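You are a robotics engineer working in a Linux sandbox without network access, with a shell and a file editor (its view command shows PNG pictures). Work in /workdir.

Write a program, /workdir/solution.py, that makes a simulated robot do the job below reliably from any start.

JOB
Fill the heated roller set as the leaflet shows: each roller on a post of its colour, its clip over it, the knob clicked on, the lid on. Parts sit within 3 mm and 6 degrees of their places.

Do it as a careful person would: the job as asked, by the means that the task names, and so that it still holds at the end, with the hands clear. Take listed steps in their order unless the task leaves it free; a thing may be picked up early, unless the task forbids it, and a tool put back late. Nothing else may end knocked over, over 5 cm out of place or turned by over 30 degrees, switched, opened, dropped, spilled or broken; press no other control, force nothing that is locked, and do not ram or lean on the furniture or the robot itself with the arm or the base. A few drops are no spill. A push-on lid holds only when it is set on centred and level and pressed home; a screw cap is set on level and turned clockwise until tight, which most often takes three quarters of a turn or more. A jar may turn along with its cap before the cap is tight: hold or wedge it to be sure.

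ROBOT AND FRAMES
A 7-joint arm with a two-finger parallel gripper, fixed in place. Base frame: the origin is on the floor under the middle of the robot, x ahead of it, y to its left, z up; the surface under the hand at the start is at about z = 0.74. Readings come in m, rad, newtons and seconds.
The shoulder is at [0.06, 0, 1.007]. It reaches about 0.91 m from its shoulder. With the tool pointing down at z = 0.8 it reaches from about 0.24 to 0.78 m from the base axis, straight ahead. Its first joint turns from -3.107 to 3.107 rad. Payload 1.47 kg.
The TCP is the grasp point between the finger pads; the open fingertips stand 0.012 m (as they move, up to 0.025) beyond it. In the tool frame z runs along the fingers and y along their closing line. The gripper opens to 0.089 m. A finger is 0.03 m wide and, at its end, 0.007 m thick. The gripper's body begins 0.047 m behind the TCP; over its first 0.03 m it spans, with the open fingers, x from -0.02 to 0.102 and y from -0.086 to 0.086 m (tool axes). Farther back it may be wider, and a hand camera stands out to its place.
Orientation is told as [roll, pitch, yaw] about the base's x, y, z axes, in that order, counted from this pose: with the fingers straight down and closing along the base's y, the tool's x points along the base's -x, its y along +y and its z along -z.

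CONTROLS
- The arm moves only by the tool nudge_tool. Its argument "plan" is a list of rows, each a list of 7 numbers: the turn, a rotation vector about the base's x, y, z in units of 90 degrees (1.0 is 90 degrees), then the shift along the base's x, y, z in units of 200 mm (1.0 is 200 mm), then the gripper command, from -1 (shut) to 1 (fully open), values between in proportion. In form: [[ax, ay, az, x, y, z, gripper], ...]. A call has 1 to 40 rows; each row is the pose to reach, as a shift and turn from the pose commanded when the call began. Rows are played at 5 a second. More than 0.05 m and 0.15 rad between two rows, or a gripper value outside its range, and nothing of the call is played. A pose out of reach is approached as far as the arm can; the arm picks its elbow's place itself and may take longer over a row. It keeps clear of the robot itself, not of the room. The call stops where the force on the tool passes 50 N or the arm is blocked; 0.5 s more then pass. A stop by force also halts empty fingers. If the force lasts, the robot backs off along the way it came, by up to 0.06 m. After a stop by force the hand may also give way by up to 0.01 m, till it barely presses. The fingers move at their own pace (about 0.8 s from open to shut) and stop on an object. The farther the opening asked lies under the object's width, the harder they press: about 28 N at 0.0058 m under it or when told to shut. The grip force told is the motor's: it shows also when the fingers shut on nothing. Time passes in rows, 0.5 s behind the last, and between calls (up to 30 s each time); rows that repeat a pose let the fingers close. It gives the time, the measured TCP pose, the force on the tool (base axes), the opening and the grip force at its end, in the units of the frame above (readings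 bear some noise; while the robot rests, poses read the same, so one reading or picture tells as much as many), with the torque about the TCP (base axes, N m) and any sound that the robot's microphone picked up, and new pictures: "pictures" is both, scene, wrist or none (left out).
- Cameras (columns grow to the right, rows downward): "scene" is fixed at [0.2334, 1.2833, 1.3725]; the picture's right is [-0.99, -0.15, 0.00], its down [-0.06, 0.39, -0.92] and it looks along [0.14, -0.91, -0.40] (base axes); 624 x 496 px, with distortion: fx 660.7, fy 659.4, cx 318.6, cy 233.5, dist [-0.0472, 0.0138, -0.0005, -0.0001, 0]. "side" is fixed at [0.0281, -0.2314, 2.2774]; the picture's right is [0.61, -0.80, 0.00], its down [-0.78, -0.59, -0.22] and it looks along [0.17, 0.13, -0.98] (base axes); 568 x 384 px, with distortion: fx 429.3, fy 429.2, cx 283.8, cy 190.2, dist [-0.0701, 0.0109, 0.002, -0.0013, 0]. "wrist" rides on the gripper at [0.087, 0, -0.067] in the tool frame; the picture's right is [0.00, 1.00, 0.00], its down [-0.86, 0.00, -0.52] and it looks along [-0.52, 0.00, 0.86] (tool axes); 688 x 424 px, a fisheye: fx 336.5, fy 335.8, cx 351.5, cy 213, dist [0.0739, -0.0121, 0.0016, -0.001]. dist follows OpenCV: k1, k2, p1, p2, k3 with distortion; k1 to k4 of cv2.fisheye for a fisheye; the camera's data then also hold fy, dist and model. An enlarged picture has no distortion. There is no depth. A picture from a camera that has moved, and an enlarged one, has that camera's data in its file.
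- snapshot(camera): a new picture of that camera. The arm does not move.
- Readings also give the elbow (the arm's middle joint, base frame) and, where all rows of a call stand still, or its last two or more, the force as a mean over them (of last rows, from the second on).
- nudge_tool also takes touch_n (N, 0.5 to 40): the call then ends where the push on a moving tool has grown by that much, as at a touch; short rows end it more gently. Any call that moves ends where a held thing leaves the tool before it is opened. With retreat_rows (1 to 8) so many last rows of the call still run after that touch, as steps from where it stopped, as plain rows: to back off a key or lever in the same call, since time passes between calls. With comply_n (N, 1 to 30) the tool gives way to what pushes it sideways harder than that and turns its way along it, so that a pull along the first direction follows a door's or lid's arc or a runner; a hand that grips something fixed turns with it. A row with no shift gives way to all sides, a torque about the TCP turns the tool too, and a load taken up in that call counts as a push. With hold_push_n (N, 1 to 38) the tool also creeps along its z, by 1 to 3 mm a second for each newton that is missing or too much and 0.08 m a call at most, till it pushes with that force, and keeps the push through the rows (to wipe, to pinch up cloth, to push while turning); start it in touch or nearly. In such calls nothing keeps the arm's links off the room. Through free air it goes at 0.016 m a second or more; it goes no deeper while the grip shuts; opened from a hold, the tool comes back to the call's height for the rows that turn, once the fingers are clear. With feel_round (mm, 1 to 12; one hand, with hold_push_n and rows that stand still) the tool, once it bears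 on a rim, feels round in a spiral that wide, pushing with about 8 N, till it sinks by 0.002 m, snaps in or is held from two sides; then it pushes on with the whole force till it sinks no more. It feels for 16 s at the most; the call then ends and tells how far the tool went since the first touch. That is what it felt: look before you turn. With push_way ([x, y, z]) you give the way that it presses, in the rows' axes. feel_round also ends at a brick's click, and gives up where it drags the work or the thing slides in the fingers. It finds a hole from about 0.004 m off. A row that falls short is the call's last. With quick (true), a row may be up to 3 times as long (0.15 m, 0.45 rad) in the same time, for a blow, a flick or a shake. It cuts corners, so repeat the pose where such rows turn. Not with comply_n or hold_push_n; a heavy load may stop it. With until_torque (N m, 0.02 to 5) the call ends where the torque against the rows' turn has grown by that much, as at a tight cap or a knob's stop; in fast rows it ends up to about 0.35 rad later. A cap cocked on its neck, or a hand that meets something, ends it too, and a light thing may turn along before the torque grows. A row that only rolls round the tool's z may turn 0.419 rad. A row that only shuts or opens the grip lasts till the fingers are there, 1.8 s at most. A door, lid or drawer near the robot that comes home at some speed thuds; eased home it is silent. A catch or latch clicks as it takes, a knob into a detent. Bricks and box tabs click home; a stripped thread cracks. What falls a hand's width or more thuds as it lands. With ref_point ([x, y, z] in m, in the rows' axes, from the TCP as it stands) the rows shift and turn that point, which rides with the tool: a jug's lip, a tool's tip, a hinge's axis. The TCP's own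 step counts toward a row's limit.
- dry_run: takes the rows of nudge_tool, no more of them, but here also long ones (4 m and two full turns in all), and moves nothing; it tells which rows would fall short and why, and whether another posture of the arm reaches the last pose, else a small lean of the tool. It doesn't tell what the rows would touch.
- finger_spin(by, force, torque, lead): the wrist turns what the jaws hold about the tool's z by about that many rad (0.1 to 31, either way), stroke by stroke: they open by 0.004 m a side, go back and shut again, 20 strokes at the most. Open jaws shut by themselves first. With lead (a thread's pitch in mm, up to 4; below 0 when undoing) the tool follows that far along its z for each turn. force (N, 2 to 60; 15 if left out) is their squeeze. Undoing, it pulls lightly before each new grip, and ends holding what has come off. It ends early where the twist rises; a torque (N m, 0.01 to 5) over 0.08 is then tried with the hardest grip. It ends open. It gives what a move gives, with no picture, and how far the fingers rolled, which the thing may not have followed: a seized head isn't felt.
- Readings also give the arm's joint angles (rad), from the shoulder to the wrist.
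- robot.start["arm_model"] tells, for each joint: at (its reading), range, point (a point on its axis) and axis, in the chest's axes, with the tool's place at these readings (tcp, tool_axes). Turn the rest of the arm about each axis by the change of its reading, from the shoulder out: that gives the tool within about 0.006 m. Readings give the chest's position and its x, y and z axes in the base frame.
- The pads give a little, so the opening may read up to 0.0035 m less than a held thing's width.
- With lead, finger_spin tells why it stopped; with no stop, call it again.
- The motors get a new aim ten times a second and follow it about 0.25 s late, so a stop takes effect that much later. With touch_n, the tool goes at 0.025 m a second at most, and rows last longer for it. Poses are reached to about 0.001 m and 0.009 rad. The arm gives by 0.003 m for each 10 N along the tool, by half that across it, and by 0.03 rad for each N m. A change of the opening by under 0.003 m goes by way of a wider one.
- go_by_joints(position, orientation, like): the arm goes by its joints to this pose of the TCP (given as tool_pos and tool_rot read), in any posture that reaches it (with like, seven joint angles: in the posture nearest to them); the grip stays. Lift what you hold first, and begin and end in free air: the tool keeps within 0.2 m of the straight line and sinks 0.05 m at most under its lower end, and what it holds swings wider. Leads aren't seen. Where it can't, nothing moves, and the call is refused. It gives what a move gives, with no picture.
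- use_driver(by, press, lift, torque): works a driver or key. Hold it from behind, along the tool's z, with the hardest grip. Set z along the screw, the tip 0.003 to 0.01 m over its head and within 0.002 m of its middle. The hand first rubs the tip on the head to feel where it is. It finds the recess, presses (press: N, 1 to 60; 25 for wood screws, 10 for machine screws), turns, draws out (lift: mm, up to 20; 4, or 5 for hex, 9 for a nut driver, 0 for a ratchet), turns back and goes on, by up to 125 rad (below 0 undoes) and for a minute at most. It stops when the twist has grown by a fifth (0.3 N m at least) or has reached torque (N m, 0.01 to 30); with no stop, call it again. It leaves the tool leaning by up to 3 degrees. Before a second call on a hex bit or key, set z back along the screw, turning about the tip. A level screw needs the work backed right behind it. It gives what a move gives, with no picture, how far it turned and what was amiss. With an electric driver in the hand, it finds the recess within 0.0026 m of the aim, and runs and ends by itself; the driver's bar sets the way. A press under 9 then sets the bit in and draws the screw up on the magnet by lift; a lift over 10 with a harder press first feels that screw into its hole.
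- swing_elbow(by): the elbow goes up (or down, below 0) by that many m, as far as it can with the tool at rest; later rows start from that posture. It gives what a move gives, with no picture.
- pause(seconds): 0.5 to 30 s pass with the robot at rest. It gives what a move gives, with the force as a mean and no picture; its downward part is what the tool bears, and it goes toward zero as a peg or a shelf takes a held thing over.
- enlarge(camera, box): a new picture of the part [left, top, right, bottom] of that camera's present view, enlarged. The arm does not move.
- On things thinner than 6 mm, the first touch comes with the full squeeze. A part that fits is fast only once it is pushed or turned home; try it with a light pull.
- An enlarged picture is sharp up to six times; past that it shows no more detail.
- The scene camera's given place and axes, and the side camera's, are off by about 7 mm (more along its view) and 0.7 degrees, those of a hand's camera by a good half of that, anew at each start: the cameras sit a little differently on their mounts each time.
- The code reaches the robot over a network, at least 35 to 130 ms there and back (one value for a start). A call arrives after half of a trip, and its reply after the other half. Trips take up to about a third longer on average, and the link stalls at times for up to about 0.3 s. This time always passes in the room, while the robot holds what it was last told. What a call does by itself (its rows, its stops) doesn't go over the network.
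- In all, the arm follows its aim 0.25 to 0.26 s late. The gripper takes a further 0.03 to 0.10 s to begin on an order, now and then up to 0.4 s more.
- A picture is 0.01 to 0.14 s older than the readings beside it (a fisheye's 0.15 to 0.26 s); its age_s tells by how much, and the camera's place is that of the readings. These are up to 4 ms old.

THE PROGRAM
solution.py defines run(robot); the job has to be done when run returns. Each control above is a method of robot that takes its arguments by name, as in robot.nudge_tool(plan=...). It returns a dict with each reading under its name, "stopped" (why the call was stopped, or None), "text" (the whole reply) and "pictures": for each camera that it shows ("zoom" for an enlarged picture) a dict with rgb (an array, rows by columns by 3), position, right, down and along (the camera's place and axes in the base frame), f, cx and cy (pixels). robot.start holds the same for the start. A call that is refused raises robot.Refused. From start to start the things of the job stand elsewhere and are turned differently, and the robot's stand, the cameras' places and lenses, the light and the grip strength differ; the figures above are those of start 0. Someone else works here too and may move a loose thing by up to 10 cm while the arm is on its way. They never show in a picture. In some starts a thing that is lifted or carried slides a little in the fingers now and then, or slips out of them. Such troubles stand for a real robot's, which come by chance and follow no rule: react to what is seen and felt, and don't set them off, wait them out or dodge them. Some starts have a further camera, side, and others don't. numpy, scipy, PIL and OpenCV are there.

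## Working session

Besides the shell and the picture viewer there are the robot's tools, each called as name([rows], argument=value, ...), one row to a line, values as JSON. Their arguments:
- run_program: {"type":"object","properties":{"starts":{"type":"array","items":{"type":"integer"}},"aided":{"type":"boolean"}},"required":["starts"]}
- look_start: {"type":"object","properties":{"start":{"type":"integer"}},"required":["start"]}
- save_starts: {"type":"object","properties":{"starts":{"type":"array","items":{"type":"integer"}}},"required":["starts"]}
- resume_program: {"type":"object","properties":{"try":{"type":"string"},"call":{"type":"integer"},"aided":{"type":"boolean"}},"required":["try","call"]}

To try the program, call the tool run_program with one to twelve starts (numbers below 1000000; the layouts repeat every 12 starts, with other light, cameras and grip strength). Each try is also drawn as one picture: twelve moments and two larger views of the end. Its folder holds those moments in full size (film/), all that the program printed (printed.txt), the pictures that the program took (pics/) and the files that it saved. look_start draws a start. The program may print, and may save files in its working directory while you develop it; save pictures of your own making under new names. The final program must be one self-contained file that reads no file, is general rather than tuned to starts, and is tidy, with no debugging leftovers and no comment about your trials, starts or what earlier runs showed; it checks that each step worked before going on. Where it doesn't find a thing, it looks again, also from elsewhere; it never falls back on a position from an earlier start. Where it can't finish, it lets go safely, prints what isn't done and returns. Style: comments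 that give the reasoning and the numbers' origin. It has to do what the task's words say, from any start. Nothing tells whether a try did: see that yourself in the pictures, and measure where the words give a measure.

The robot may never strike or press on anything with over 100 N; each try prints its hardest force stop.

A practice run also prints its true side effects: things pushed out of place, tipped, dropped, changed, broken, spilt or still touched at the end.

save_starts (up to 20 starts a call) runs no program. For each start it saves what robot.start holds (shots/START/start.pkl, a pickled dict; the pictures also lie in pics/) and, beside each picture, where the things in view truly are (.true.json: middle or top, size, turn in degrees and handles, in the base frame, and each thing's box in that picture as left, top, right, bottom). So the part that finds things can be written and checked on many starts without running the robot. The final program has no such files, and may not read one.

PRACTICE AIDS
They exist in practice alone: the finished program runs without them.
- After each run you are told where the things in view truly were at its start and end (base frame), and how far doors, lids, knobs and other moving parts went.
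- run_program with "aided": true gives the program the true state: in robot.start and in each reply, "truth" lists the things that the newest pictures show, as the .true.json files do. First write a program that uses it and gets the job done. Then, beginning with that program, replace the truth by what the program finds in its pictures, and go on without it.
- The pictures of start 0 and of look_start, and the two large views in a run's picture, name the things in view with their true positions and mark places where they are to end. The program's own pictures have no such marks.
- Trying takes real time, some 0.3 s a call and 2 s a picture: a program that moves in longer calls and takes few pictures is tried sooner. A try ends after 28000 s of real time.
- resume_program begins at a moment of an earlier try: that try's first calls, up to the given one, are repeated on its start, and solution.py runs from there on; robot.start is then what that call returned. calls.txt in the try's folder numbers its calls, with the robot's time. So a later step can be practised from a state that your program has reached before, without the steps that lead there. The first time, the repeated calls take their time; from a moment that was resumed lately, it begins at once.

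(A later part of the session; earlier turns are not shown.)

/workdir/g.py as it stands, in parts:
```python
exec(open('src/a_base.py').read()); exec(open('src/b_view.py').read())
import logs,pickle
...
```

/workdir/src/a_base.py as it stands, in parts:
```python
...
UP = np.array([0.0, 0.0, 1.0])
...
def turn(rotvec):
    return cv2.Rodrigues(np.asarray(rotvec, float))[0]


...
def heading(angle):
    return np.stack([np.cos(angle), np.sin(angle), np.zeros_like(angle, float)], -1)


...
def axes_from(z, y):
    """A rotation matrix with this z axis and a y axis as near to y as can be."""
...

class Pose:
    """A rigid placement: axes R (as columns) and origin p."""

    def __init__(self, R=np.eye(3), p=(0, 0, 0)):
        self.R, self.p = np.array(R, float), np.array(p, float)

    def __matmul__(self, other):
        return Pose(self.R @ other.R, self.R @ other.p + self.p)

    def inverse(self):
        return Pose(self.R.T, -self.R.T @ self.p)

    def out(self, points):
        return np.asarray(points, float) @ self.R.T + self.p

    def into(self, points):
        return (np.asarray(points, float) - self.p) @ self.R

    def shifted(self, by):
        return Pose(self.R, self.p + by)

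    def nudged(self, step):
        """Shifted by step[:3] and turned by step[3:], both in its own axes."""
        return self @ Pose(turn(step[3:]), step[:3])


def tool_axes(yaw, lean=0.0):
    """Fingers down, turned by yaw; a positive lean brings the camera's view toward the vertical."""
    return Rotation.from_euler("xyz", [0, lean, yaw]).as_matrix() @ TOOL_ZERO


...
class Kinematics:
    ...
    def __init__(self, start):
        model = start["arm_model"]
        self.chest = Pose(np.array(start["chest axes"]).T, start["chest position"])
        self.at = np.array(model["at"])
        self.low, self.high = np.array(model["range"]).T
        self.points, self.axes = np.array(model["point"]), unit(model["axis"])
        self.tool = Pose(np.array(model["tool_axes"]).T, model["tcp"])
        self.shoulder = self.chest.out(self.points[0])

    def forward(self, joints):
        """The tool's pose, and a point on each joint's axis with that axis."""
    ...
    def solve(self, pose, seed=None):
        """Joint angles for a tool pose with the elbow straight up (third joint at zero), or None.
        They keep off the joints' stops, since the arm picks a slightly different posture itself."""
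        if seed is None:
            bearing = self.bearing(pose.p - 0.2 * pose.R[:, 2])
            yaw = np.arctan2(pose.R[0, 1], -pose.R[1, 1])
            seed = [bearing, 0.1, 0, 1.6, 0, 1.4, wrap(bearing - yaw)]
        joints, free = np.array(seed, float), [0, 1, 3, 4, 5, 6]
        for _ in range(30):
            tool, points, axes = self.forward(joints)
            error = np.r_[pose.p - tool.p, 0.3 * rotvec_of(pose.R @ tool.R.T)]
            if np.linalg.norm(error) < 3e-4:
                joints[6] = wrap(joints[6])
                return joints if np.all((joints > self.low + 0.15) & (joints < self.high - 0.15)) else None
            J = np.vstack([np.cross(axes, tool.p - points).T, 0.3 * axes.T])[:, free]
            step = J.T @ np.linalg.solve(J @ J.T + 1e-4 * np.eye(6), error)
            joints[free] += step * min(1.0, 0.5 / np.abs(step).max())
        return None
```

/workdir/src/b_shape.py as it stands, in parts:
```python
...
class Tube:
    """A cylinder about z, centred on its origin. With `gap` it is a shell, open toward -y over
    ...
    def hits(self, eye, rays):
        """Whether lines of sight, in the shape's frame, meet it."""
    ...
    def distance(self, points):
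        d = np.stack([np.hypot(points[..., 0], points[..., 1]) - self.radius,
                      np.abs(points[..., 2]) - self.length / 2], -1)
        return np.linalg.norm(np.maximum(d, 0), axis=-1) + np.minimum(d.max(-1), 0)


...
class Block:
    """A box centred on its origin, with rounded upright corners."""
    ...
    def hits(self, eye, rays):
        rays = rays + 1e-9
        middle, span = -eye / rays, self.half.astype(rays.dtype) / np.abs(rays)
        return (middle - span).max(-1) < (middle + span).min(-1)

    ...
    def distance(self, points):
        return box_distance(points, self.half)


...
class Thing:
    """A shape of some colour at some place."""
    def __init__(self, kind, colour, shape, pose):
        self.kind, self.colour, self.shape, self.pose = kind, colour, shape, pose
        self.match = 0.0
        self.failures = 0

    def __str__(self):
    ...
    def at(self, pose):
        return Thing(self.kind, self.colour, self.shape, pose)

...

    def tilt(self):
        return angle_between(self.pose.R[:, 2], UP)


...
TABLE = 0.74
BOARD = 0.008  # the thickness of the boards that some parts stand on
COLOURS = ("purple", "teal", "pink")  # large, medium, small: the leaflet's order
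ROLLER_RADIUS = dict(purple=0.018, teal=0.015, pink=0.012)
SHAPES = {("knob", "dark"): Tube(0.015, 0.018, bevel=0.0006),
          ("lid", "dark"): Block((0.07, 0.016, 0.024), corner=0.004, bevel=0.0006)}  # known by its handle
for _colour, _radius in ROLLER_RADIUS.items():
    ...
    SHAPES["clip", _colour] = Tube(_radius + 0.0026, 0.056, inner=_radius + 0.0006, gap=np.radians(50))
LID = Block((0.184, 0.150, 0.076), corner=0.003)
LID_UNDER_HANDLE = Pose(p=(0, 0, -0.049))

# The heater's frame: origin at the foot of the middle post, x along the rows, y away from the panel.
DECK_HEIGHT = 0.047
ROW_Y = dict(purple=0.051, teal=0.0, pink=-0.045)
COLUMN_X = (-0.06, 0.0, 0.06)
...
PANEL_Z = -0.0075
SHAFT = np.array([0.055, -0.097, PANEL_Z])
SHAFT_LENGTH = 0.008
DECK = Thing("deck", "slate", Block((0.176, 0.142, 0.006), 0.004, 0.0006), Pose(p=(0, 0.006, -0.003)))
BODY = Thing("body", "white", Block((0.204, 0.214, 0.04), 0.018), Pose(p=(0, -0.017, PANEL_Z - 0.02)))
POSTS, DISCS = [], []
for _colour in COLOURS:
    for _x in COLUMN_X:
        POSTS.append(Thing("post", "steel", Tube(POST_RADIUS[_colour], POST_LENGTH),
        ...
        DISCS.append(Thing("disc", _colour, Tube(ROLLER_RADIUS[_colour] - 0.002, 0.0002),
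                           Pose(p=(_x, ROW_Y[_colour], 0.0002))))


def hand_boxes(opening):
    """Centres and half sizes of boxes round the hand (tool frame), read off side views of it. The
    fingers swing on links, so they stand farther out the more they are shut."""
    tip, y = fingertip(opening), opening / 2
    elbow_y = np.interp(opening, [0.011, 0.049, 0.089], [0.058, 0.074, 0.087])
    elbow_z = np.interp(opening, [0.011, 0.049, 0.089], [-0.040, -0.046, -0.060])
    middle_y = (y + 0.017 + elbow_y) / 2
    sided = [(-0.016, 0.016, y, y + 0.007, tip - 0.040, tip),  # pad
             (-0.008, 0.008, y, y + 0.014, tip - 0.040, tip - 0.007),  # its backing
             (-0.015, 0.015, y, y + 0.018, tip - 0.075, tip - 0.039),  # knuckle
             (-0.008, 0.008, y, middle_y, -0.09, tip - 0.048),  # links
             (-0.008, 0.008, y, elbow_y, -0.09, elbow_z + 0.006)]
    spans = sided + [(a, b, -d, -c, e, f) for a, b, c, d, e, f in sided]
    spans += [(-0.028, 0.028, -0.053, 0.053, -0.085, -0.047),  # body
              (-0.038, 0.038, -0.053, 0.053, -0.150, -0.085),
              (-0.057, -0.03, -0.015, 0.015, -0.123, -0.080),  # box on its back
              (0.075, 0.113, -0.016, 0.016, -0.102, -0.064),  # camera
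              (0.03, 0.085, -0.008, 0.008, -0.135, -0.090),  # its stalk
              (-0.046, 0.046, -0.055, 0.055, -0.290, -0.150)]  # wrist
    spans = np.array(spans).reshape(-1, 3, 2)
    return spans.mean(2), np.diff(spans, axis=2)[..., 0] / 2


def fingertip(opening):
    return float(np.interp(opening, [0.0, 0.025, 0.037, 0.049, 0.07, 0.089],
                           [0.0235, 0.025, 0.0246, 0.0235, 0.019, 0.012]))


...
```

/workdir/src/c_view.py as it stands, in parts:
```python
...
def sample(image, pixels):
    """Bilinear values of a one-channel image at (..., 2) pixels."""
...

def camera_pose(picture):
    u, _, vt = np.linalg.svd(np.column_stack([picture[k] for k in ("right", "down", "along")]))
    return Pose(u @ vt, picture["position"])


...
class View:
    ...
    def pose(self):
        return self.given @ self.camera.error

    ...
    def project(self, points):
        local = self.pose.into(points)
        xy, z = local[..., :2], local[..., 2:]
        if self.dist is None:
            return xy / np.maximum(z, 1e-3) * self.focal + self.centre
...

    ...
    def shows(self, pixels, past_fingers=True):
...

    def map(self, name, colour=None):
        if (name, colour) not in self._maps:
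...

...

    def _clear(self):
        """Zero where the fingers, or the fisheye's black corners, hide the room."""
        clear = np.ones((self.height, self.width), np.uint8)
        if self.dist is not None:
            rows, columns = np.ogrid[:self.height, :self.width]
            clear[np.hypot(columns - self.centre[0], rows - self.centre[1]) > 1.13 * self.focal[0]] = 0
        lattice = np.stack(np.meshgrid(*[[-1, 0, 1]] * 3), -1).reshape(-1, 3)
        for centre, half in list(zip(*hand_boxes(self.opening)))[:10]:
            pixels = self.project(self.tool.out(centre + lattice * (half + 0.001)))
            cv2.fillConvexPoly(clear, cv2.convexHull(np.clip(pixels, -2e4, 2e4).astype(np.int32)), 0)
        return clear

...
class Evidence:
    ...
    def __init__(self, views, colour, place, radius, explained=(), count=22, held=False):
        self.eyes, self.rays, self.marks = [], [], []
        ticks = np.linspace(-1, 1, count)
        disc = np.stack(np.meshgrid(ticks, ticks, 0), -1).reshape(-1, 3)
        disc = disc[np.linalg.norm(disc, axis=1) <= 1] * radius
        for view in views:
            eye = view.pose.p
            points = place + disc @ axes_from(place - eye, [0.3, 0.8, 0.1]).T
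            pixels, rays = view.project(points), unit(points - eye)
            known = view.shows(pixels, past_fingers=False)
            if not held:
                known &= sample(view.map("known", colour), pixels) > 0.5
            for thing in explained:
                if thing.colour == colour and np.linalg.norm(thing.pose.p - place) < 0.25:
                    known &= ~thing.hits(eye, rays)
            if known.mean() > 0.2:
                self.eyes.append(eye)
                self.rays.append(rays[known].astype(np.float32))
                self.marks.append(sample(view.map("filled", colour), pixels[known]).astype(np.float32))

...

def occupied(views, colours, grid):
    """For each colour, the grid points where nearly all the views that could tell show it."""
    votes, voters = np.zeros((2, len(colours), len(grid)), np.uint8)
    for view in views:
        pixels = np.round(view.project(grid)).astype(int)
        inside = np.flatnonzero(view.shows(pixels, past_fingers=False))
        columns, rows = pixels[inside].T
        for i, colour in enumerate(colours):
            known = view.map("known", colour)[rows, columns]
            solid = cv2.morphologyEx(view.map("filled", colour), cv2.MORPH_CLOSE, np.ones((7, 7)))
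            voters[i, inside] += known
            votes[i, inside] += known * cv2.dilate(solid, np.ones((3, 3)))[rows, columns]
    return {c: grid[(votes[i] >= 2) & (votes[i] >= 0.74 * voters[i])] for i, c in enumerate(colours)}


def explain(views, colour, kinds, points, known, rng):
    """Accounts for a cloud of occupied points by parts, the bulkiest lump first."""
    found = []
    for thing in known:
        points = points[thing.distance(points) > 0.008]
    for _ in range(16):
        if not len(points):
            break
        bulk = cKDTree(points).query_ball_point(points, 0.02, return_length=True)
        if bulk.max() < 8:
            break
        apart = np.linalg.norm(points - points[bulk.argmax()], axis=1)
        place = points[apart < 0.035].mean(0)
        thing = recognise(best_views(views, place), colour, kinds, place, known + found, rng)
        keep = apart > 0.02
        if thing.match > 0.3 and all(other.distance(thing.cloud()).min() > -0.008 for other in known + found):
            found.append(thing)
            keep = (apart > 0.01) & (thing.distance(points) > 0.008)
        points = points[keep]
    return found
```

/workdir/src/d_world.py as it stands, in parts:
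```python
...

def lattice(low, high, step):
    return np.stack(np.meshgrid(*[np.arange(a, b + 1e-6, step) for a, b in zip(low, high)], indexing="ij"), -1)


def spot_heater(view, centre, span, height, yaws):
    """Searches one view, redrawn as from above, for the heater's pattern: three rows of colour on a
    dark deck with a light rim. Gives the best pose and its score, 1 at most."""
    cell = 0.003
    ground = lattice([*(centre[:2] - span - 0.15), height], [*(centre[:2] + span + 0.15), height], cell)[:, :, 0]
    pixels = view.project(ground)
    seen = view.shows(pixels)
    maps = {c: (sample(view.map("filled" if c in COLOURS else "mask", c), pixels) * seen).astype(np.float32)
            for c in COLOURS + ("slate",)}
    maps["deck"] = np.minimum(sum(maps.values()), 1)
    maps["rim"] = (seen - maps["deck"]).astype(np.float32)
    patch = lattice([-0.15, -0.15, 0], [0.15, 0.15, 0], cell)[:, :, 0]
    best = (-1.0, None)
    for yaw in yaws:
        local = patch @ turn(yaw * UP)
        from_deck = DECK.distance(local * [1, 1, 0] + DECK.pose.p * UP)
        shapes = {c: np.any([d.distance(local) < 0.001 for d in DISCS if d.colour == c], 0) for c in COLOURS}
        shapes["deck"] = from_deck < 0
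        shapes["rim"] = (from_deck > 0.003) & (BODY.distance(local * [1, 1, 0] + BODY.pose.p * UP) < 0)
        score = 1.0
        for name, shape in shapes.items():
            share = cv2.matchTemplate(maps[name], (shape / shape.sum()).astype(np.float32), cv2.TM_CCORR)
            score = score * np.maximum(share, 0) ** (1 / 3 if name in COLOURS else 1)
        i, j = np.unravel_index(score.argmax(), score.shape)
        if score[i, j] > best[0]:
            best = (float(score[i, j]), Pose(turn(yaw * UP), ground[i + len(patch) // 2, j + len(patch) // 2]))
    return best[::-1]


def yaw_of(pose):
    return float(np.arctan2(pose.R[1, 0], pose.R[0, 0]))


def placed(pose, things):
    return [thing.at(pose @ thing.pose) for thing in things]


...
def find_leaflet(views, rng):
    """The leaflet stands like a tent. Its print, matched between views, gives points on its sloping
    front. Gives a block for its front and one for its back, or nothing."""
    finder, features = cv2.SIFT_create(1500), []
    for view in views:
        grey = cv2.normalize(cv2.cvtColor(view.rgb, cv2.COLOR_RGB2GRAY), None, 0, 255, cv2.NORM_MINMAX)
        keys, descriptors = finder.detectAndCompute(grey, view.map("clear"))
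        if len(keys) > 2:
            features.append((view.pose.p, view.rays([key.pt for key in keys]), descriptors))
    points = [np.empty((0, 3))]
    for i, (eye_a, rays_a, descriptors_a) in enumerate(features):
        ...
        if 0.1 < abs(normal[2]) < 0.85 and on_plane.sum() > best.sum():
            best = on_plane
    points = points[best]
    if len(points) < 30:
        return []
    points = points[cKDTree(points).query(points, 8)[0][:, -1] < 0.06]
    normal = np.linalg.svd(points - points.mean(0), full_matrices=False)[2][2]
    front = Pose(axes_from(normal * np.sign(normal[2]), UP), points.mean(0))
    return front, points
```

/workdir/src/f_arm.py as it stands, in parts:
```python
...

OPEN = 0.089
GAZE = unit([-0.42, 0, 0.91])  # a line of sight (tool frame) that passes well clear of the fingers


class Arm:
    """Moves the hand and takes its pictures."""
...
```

View /workdir/v/a.png

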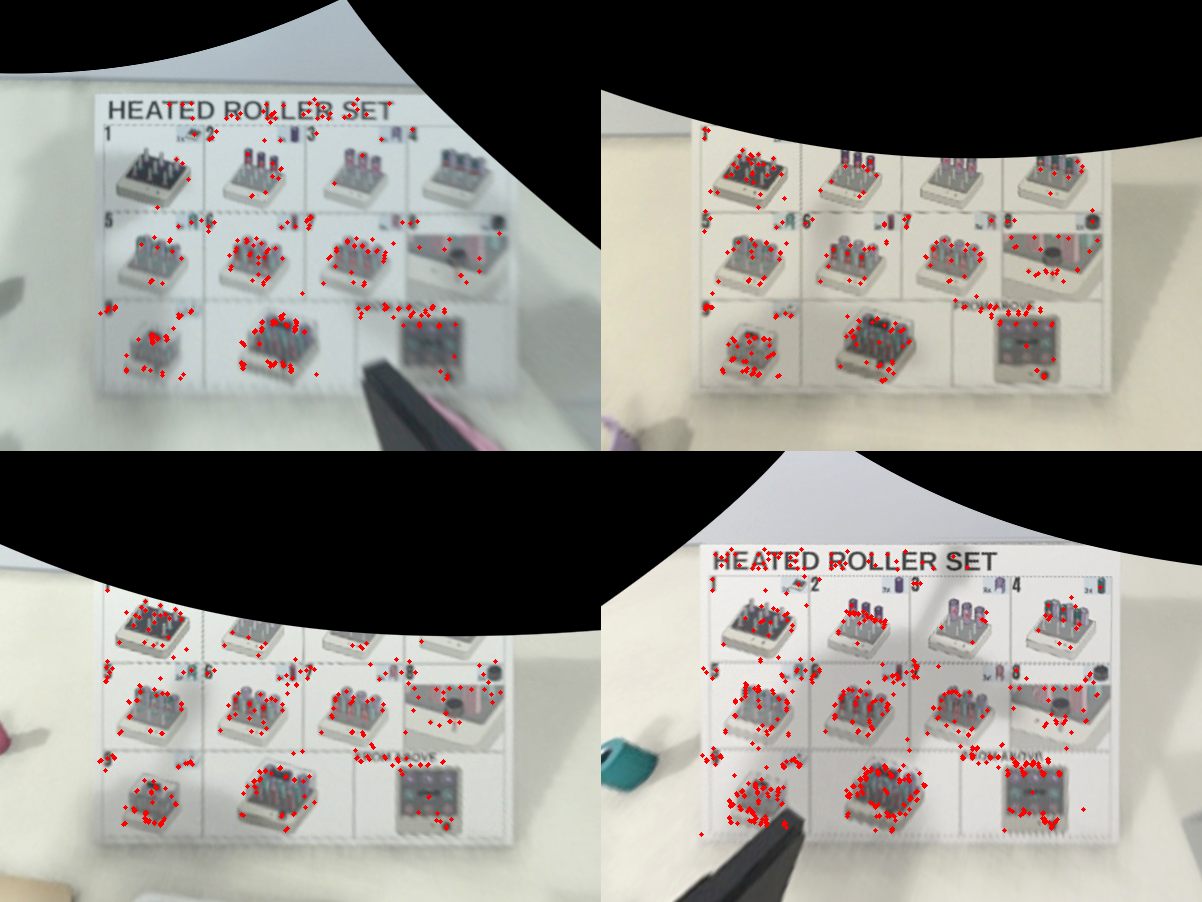

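View /workdir/v/b.png

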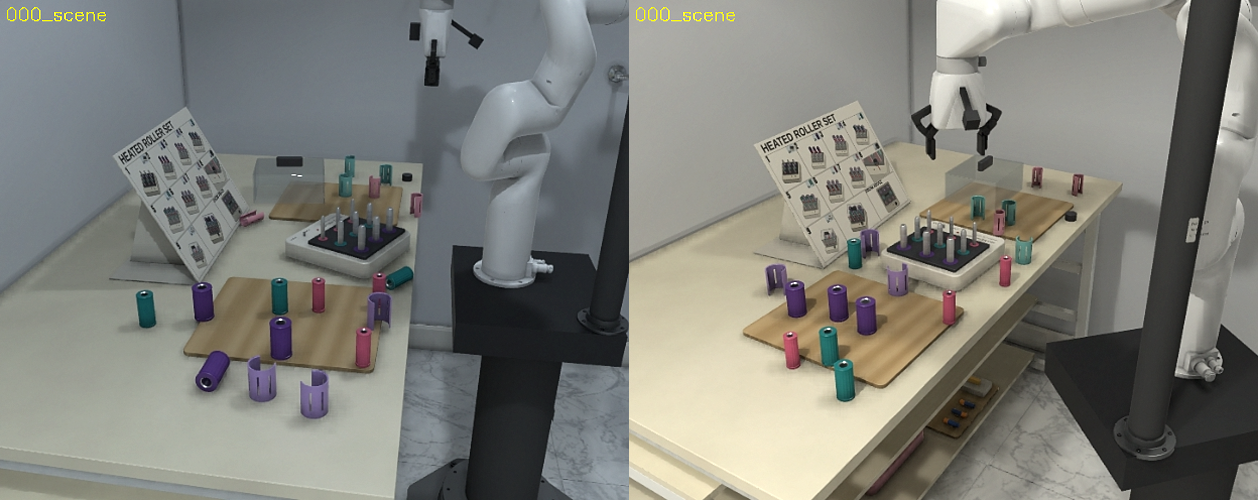

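```bash
cd /workdir && python - <<'E'
s=open('src/d_world.py').read()
s=s.replace('''    return front, points
''','''    across = front.into(points)[:, 0]
    foot = (TABLE - front.p[2]) / front.R[2, 1]
    middle = [(across.min() + across.max()) / 2, foot + LEAFLET.half[1], -LEAFLET.half[2]]
    return [Thing("leaflet", "white", LEAFLET, front @ Pose(p=middle))]


def find_boards(views):
    """The height of the ground in each cell of the map: the table, or a board where it looks like
    wood. Red less blue is about 0.06 of the brightness on the table and 0.34 on wood."""
    ground = lattice([*MAP_LOW + 0.0015, TABLE + BOARD], [*MAP_HIGH - 0.001, TABLE + BOARD], 4 * CELL)[:, :, 0]
    votes = np.zeros(ground.shape[:2])
    for view in views:
        pixels, smooth = view.project(ground), view.map("smooth")
        warmth = (smooth[..., 0] - smooth[..., 2]) / (view.map("grey") + 12)
        bare = sum(view.map("mask", colour) for colour in COLOURS + ("dark",)) == 0
        votes += view.shows(pixels) * sample(np.sign(warmth - 0.21) * bare, pixels)
    wood = cv2.morphologyEx((votes > 0).astype(np.uint8), cv2.MORPH_OPEN, disc(3))
    wood = cv2.morphologyEx(wood, cv2.MORPH_CLOSE, disc(8))
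    return np.float32(TABLE + BOARD * np.kron(wood, np.ones((4, 4), np.uint8)))
''').replace('''The leaflet stands like a tent. Its print, matched between views, gives points on its sloping
    front. Gives a block for its front and one for its back, or nothing.''','''The leaflet leans on an easel. Its print, matched between views, gives points on its front.
    Gives a list with a block in its place, or an empty one.''')
open('src/d_world.py','w').write(s)

s=open('src/b_shape.py').read()
s=s.replace("Tube(0.015, 0.018, bevel","Tube(0.015, 0.0175, bevel").replace("(0.07, 0.016, 0.024), corner=0.004","(0.07, 0.015, 0.025), corner=0.005")
s=s.replace('''LID = Block((0.184, 0.150, 0.076), corner=0.003)
LID_UNDER_HANDLE = Pose(p=(0, 0, -0.049))
''','''LID_BOX = Thing("lid box", "clear", Block((0.184, 0.150, 0.078), corner=0.003), Pose(p=(0, 0, -0.0515)))
LEAFLET = Block((0.44, 0.315, 0.01), spacing=0.02)  # an A3 card, and 0.01 to each side for doubt
''')
s=s.replace("DECK_HEIGHT = 0.047","DECK_HEIGHT = 0.0475")
s=s.replace('''Block((0.176, 0.142, 0.006), 0.004, 0.0006), Pose(p=(0, 0.006, -0.003)))''','''Block((0.176, 0.142, -PANEL_Z), 0.004, 0.0006), Pose(p=(0, 0.006, PANEL_Z / 2)))''')
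s=s.replace('''SHAFT = np.array([0.055, -0.097, PANEL_Z])
SHAFT_LENGTH = 0.008
''','''SHAFT = Thing("shaft", "steel", Tube(0.003, 0.008), Pose(p=(0.055, -0.097, PANEL_Z + 0.004)))
''')
s=s.replace('''POSTS, DISCS = [], []
for _colour in COLOURS:
''','''POSTS, DISCS, SEATS = [], [], []  # SEATS: each part as it is to sit, in the leaflet's order
for _colour in COLOURS:
    for _kind in ("roller", "clip"):
        _shape = SHAPES[_kind, _colour]
        SEATS += [Thing(_kind, _colour, _shape, Pose(p=(x, ROW_Y[_colour], _shape.half[2]))) for x in COLUMN_X]
''')
s=s.replace('''0.0002))))

''','''0.0002))))
SEATS.append(Thing("knob", "dark", SHAPES["knob", "dark"],
                   Pose(p=(*SHAFT.pose.p[:2], PANEL_Z + SHAPES["knob", "dark"].half[2]))))
SEATS.append(Thing("lid", "dark", SHAPES["lid", "dark"],
                   Pose(p=(*DECK.pose.p[:2], PANEL_Z + LID_BOX.shape.half[2] - LID_BOX.pose.p[2]))))

''',1)
s=s.replace('''        self.failures = 0
''','''        self.relief = None
''')
s=s.replace('''    def tilt(self):''','''    def whole(self):
        """The lid is known by its handle; its clear box hangs under that."""
        return [self, LID_BOX.at(self.pose @ LID_BOX.pose)] if self.kind == "lid" else [self]

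    def like(self, other):
        return self.shape is other.shape

    def tilt(self):''')
open('src/b_shape.py','w').write(s)

s=open('src/a_base.py').read()
s=s.replace('''        self.low, self.high = np.array(model["range"]).T
''','''        self.low, self.high = np.array(model["range"]).T
        self.low[3] = 0.55  # the elbow is straight at 0.4, where the arm can't be steered well
''')
s=s.replace('''        if seed is None:
''','''        if np.linalg.norm(pose.out([0, 0, -0.247]) - self.shoulder) > 0.72:  # the links' sum, to the wrist
            return None
        if seed is None:
''')
open('src/a_base.py','w').write(s)

s=open('src/c_view.py').read()
s=s.replace('''def camera_pose(''','''def disc(radius):
    return cv2.getStructuringElement(cv2.MORPH_ELLIPSE, (2 * radius + 1, 2 * radius + 1))


def camera_pose(''')
s=s.replace('''    def _clear(self):
        """Zero where the fingers, or the fisheye's black corners, hide the room."""
        clear = np.ones((self.height, self.width), np.uint8)
''','''    def covered_by(self, clouds):
        """1 inside the outline of any of these convex clouds of points."""
        cover = np.zeros((self.height, self.width), np.uint8)
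        for cloud in clouds:
            cv2.fillConvexPoly(cover, cv2.convexHull(np.clip(self.project(cloud), -2e4, 2e4).astype(np.int32)), 1)
        return cover

    def _clear(self):
        """Zero where the fingers, or the fisheye's black corners, hide the room."""
        cube = lattice([-1, -1, -1], [1, 1, 1], 1).reshape(-1, 3)
        fingers = list(zip(*hand_boxes(self.opening)))[:FINGER_BOXES]
        clear = 1 - self.covered_by([self.tool.out(centre + cube * (half + 0.001)) for centre, half in fingers])
''')
a=s.index("        lattice = np.stack(np.meshgrid(*[[-1"); b=s.index("        return clear")
s=s[:a]+s[b:]
s=s.replace('''            for thing in explained:
                if thing.colour == colour and np.linalg.norm(thing.pose.p - place) < 0.25:
                    known &= ~thing.hits(eye, rays)
''','''            for thing in explained:
                if thing.colour == colour and np.linalg.norm(thing.pose.p - place) < 0.25:
                    known &= ~thing.hits(eye, rays)
                elif thing.kind == "body":
                    known &= np.all([thing.distance(points - back * rays) > 0 for back in (0.02, 0.035, 0.05)], 0)
''')
a=s.index('def occupied('); b=s.index('def explain(')
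s=s[:a]+'''def occupied(views, colours, grid, known):
    """For each colour, the grid points where nearly all the views that could tell show it. A view
    can't tell behind a known thing of that colour, nor, for low points, behind the heater."""
    votes, voters = np.zeros((2, len(colours), len(grid)), np.uint8)
    for view in views:
        pixels = np.round(view.project(grid)).astype(int)
        inside = np.flatnonzero(view.shows(pixels, past_fingers=False))
        columns, rows = pixels[inside].T
        screened = view.covered_by([t.cloud() for t in known if t.kind == "body"])[rows, columns]
        screened &= grid[inside, 2] < TABLE + 0.04
        for i, colour in enumerate(colours):
            taken = cv2.dilate(view.covered_by([t.cloud() for t in known if t.colour == colour]), disc(2))
            solid = cv2.erode(cv2.dilate(view.map("filled", colour), disc(4)), disc(3))[rows, columns]
            tells = (view.map("known", colour) > taken)[rows, columns] & (solid >= screened)
            voters[i, inside] += tells
            votes[i, inside] += tells * solid
    return {c: grid[(votes[i] >= 2) & (votes[i] >= 0.74 * voters[i])] for i, c in enumerate(colours)}


'''+s[b:]
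open('src/c_view.py','w').write(s)
s=open('src/d_world.py').read()
a=s.index('def lattice('); b=s.index('def spot_heater'); lat=s[a:b]; s=s[:a]+s[b:]
a=s.index('def yaw_of('); b=s.index('def placed'); yw=s[a:b]; s=s[:a]+s[b:]
open('src/d_world.py','w').write(s)
s=open('src/a_base.py').read()
s=s.replace('class Pose:',lat+yw+'class Pose:')
open('src/a_base.py','w').write(s)
E
cat > src/e_plan.py <<'E'


# ---------------------------------------------------------------- room for the hand

CELL = 0.001
MAP_LOW, MAP_HIGH = np.array([-0.4, -1.06]), np.array([1.12, 1.06])  # all that the arm can reach
MARGINS = (0.0015, 0.003, 0.006, 0.012)
CRAMPED = (np.inf, 2.0, 0.8, 0.1, 0.0)  # the cost of a pose, by how many of the margins it keeps
CRUISE = TABLE + 0.145  # the lowest point of hand and load on the way: 0.035 over rollers on their posts


def cells(points):
    last = np.round((MAP_HIGH - MAP_LOW) / CELL) - 1
    return tuple(np.clip(np.rint((points[:, :2] - MAP_LOW) / CELL), 0, last).astype(int).T)


def relief_of(thing):
    """A thing's top as seen from above, once for each margin, and its window in the map."""
    if thing.relief is None:
        pieces = thing.whole()
        cloud = np.concatenate([piece.cloud() for piece in pieces])
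        (i0, i1), (j0, j1) = cells(np.array([cloud.min(0) - 0.015, cloud.max(0) + 0.015]))
        top = cloud[:, 2].max()
        points = lattice([*MAP_LOW + CELL * np.array([i0, j0]), top], [*MAP_LOW + CELL * np.array([i1, j1]), top], CELL)
        heights = np.zeros(points.shape[:2], np.float32)
        points, falling = points.reshape(-1, 3), np.arange(heights.size)
        while len(falling):
            gap = np.min([piece.distance(points[falling]) for piece in pieces], 0)
            heights.flat[falling[gap < 0.0003]] = points[falling[gap < 0.0003], 2]
            points[falling, 2] -= np.maximum(gap, 0.001)
            falling = falling[(gap >= 0.0003) & (points[falling, 2] > cloud[:, 2].min())]
        layers = [cv2.dilate(heights, disc(int(margin / CELL + 0.01))) + margin for margin in MARGINS]
        thing.relief = np.s_[i0:i1 + 1, j0:j1 + 1], np.stack(layers, -1)
    return thing.relief


class Relief:
    """The heights of all that is on the table. What is above them can also be reached from above."""

    def __init__(self, ground, things):
        self.heights = np.repeat(ground[..., None] + np.float32(MARGINS[0]), len(MARGINS), -1)
        for thing in things:
            window, layers = relief_of(thing)
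            np.maximum(self.heights[window], layers, out=self.heights[window])

    def room(self, points):
        """How many of the margins these points keep."""
        return int((self.heights[cells(points)] < points[:, 2:]).all(0).sum())


@functools.lru_cache(None)
def hand_cloud(millimetres):
    """Points on the hand (tool frame) at this opening: close together on the fingers, and with
    3 mm to spare farther up, where its shape is known less well."""
    clouds = []
    for i, (centre, half) in enumerate(zip(*hand_boxes(millimetres / 1000))):
        spare, spacing = (0.0, 0.005 if i % 5 < 2 else 0.009) if i < FINGER_BOXES else (0.003, 0.013)
        cloud = Block(2 * (half + spare), spacing=spacing).cloud
        clouds.append(centre + np.unique(cloud, axis=0))
    return np.concatenate(clouds)


def bulk(opening, held=None):
    """Points on the hand and on what it holds (tool frame)."""
    return np.concatenate([hand_cloud(round(opening * 1000))] + [p.cloud() for p in (held.whole() if held else ())])


def aloft(pose, points):
    """This pose, raised till none of the points (tool frame) is under the cruising height."""
    return pose.shifted(UP * max(CRUISE - pose.out(points)[:, 2].min(), 0))


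BOWL = 0.068 * np.concatenate([np.sin(a) * heading(np.linspace(0, 6.28, int(2 + 18 * np.sin(a)))) - np.cos(a) * UP
                               for a in np.linspace(0, np.pi / 2, 5)])  # the links are about 0.1 thick


def underside(model, joints):
    """Points under the wrist and the forearm, which come low when the hand is tilted."""
    points = model.forward(joints)[1]
    centres = points[5] + np.array([0, 0.2, 0.4, 0.6])[:, None] * (points[3] - points[5])
    return (centres[:, None] + BOWL).reshape(-1, 3)


# ---------------------------------------------------------------- choosing grasps

Grasp = collections.namedtuple("Grasp", "cost tool width opening")  # tool: its pose in the thing's frame
Landing = collections.namedtuple("Landing", "cost pose seat")  # seat is None at a spot on the table
END_OVER_END = np.diag([-1.0, 1.0, -1.0])  # leaves a clip's gap where it is
STEEPEST = np.radians(77)  # the most that the hand is tilted
LET_GO = 0.005  # how much wider than a part the fingers open between its neighbours on the heater
REGRASP = 3.0  # the cost of setting a part down to take it anew


def awkwardness(R):
    """Tilting costs, and more so with the camera underneath, where it sees little."""
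    return np.arccos(np.clip(-R[2, 2], -1, 1)) ** 2 + max(-R[2, 0], 0)


def side_grasps(thing):
    """For each turn of the hand with the pads on the thing's sides: its cost, the width, and the
    tool's poses (thing's frame) at several depths, with their own costs."""
    length, up = thing.shape.length, thing.pose.R[2]
    spins = np.arange(4) * np.pi / 2 if thing.kind == "lid" else np.arange(24) * np.pi / 12
    if thing.kind != "lid" and thing.tilt() > 0.1:
        spins = np.r_[spins, np.arctan2(up[1], up[0]) + np.array([0, np.pi])]  # closing line level
    axis = np.arange(-length / 2, length / 2, 0.001)[:, None] * UP
    for lean in np.radians(np.arange(-165, 181, 15)):
        depths = []
        for along in (0.3, 0.17, 0.04, -0.04, -0.17, -0.3):
            for past in (0.012, 0.007, 0.003, -0.001):
                tip = Pose(tool_axes(0, lean), along * length * UP).nudged([0, 0, past, 0, 0, 0])
                x, _, z = tip.into(axis).T
                contact = 0.001 * ((np.abs(x) < 0.0135) & (np.abs(z + 0.02) < 0.0175)).sum()
                end = np.sign(along)
                to_spare = (end * tip.out([[0.016, 0, 0], [-0.016, 0, 0]])[:, 2]).min() + length / 2
                if contact >= 0.007 and end * np.cos(lean) > -0.01 and to_spare > 0.0035:
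                    depths.append((max(1 - contact / 0.021, 0) + 0.1 * (0.3 - abs(along)), tip))
        depths.sort(key=lambda depth: depth[0])
        for spin in spins if depths else ():
            askew = np.arccos(abs(np.cos(spin))) * (thing.kind in ("clip", "lid"))
            if thing.kind == "clip" and askew > 1.06:  # a pad would slip into the gap
                continue
            width = 2 * thing.shape.half[0 if askew > 1.5 else 1]
            yield 1.5 * askew, width, Pose(turn(spin * UP)), depths


def end_grasps(thing):
    """The same with the pads on the two ends of a lying part, to get it out of a tight place."""
    if thing.tilt() < 1.2:
        return
    for end in (UP, -UP):
        R = axes_from([-1, 0, 0], end)
        depths = [(50 * (0.009 - past + abs(aside)), Pose(R, R @ [aside, 0, past]))
                  for aside in (0, 0.008, -0.008) for past in (0.009, 0.003)]
        for lean in np.radians(np.arange(-45, 46, 15)):
            yield 2.0, thing.shape.length, Pose(turn((np.arctan2(*thing.pose.R[2, 1::-1]) + lean) * UP)), depths


class Planner:
    """Chooses how to take a part and where to bring it, for the table as it is now."""

    def __init__(self, arm, table, without=None):
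        self.model, self.joints, self.table = arm.model, arm.joints, table
        self.relief = Relief(table.ground, [thing for thing in table.things() if thing is not without])

    @functools.cached_property
    def spots(self):
        """Places on the table to set a part down on, the roomiest first."""
        free = (self.relief.heights[::4, ::4, 0] < TABLE + BOARD + 0.004).astype(np.uint8)
        space = 4 * CELL * cv2.distanceTransform(free, cv2.DIST_L2, 5)
        places = self.table.level_places
        i, j = cells(places)
        away = np.linalg.norm((places - self.model.shoulder)[:, :2], axis=1)
        merit = np.minimum(space[i // 4, j // 4], 0.14) - 0.3 * np.abs(away - 0.48)
        spots = []
        for n in np.argsort(-merit):
            if 0.28 < away[n] < 0.67 and all(np.linalg.norm(places[n] - spot) > 0.07 for spot in spots):
                spots.append(places[n])
            if len(spots) == 6:
                break
        return spots

    def rate(self, pose, opening, held, joints):
        """What a tool pose costs for want of room and in travel from these joint angles, and its posture."""
        hand = bulk(opening)
        cost = CRAMPED[self.relief.room(pose.out(hand))]
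        low = self.model.solve(pose) if cost < np.inf else None
        high = None if low is None else self.model.solve(aloft(pose, bulk(opening, held)), low)
        if high is None or self.relief.room(underside(self.model, low)) < 3:
            return np.inf, None
        return cost + 0.04 * np.abs(high - joints).max() + 0.5 * max(abs(high[6]) - 2.5, 0), high

    def cheapest(self, landings, held, opening, joints, limit):
        best, tool = Landing(limit, None, None), held.pose.inverse()
        rated = [(landing.cost + awkwardness(landing.pose.R @ tool.R), landing) for landing in landings
                 if -(landing.pose.R @ tool.R)[2, 2] > np.cos(STEEPEST)]
        for cost, landing in sorted(rated, key=lambda pair: pair[0]):
            if cost >= best.cost:
                break
            if landing.seat is None:
                footprint = held.at(landing.pose.shifted(0.012 * UP)).whole()[-1].cloud()
                if self.relief.room(footprint) < len(MARGINS):
                    continue
            cost += self.rate(landing.pose @ tool, opening, held, joints)[0]
            if cost < best.cost:
                best = landing._replace(cost=cost)
        return best if best.pose else None

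    def on_heater(self, held):
        """The poses in which a held part is on one of its free seats."""
        closing = held.pose.R[1]
        if abs(closing[2]) > 0.5 or held.kind == "clip" and abs(closing[0]) < np.cos(0.56):
            return []
        yaws = dict(clip=[0.0], lid=[0.0, np.pi]).get(held.kind, np.arange(16) * np.pi / 8)
        if held.kind in ("roller", "knob"):
            yaws = yaws - np.arctan2(closing[1], closing[0])
        ends = [np.eye(3)] if held.colour == "dark" else [np.eye(3), END_OVER_END]
        return [Landing(0.1 * (seat.pose.p[0] != 0), self.table.heater @ seat.pose @ Pose(end @ turn(yaw * UP)), seat)
                for seat in self.table.free_seats(held) for yaw in yaws for end in ends]

    def on_table(self, held):
        """The poses in which it rests at a free spot: on end if the hand can tilt so far, else lying."""
        rests = [(REGRASP, np.eye(3))] + [(REGRASP, END_OVER_END)] * (held.colour != "dark")
        if held.kind != "lid":
            upward = [0, -1, 0] if held.kind == "clip" else -held.pose.R[2] * [1, 1, 0] + [1e-6, 0, 0]
            rests.append((2.5 * REGRASP, axes_from(upward, UP).T))
        for cost, R in rests:
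            height = -held.at(Pose(R)).whole()[-1].cloud()[:, 2].min()
            for n, spot in enumerate(self.spots):
                for yaw in np.arange(12) * np.pi / 6:
                    yield Landing(cost + 0.1 * n, Pose(turn(yaw * UP) @ R, spot + height * UP), None)

    def landing(self, held, width, joints=None, limit=np.inf, seats=True):
        """Where to bring a part that is held so (tool frame): a seat, or a spot for a new grasp."""
        joints = self.joints if joints is None else joints
        best = self.cheapest(self.on_heater(held), held, width + LET_GO, joints, limit) if seats else None
        limit = best.cost if best else limit
        if limit > REGRASP:
            best = self.cheapest(self.on_table(held), held, min(width + 0.016, OPEN), joints, limit) or best
        return best

    def grasp(self, thing, shunned=()):
        """The grasp that costs least together with its landing, or None. `shunned` are turns of the
        hand that have failed on this part."""
        options = []
        for cost, width, spin, depths in itertools.chain(side_grasps(thing), end_grasps(thing)):
            R = thing.pose.R @ spin.R @ depths[0][1].R
            if -R[2, 2] > np.cos(STEEPEST) and abs(R[2, 1]) < 0.45:
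                cost += awkwardness(R) + sum(1.5 * (np.linalg.norm(R - old) < 0.6) for old in shunned)
                options.append((cost, width, spin, depths))
        best, weighed = Grasp(np.inf, None, None, None), 0
        for cost, width, spin, depths in sorted(options, key=lambda option: option[0]):
            if cost >= best.cost or best.tool and weighed > 60:
                break
            fits = []
            for (shallow, tip), gap in itertools.product(depths, (0.016, 0.008)):
                if not fits or shallow + CRAMPED[3] < min(fits)[0]:
                    tool, opening = (spin @ tip).nudged([0, 0, -fingertip(width), 0, 0, 0]), min(width + gap, OPEN)
                    reaching = bulk(opening) + (fingertip(width) - fingertip(opening)) * UP
                    room = self.relief.room((thing.pose @ tool).out(reaching))
                    fits += [(shallow + CRAMPED[room], len(fits), shallow, tool, opening)] * (room > 0)
            if not fits or cost + min(fits)[0] >= best.cost:
                continue
            _, _, shallow, tool, opening = min(fits)
            held = thing.at(tool.inverse())
            more, joints = self.rate(thing.pose @ tool, opening, held, self.joints)
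            cost += shallow + more
            if cost < best.cost:
                weighed += 1
                landing = self.landing(held, width, joints, best.cost - cost)
                if landing:
                    best = Grasp(cost + landing.cost, tool, width, opening)
        return best if best.tool else None

    def route(self, goal, points):
        """Postures to pass on the way to `goal`, so that these points (tool frame) stay clear: none,
        or ones with the hand drawn in and up."""
        start = self.joints
        drawn_in = [np.r_[joints[0], -0.3, 0, 1.85, 0, 1.6, joints[6]] for joints in (start, goal)]
        for vias in ([], [(drawn_in[0] + drawn_in[1] + start + goal) / 4], drawn_in[:1], drawn_in[1:]):
            stops = [start, *vias, goal]
            postures = [a + (b - a) * s for a, b in zip(stops, stops[1:]) for s in np.linspace(0.06, 0.94, 14)]
            clouds = (self.model.forward(joints)[0].out(points) for joints in postures)
            if all(cloud[:, 2].min() > CRUISE - 0.018 and self.relief.room(cloud) == len(MARGINS) for cloud in clouds):
                return vias
        return drawn_in
E
python - <<'E'
s=open('/workdir/src/a_base.py').read()
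s="import collections\nimport functools\nimport itertools\n\n"+s
open('/workdir/src/a_base.py','w').write(s)
s=open('/workdir/src/b_shape.py').read()
s=s.replace("def hand_boxes(opening):","OPEN = 0.089\nFINGER_BOXES = 10  # so many of the hand's boxes, the first ones, are its fingers\n\n\ndef hand_boxes(opening):")
open('/workdir/src/b_shape.py','w').write(s)
s=open('/workdir/src/f_arm.py').read().replace("OPEN = 0.089\n","")
open('/workdir/src/f_arm.py','w').write(s)
s=open('/workdir/src/e_plan.py').read()
s=s.replace('''askew = np.arccos(abs(np.cos(spin))) * (thing.kind in ("clip", "lid"))''','''askew = np.arccos(abs(dict(clip=np.sin(spin), lid=np.cos(spin)).get(thing.kind, 1)))''')
open('/workdir/src/e_plan.py','w').write(s)
E
```

```text
(no output)
```

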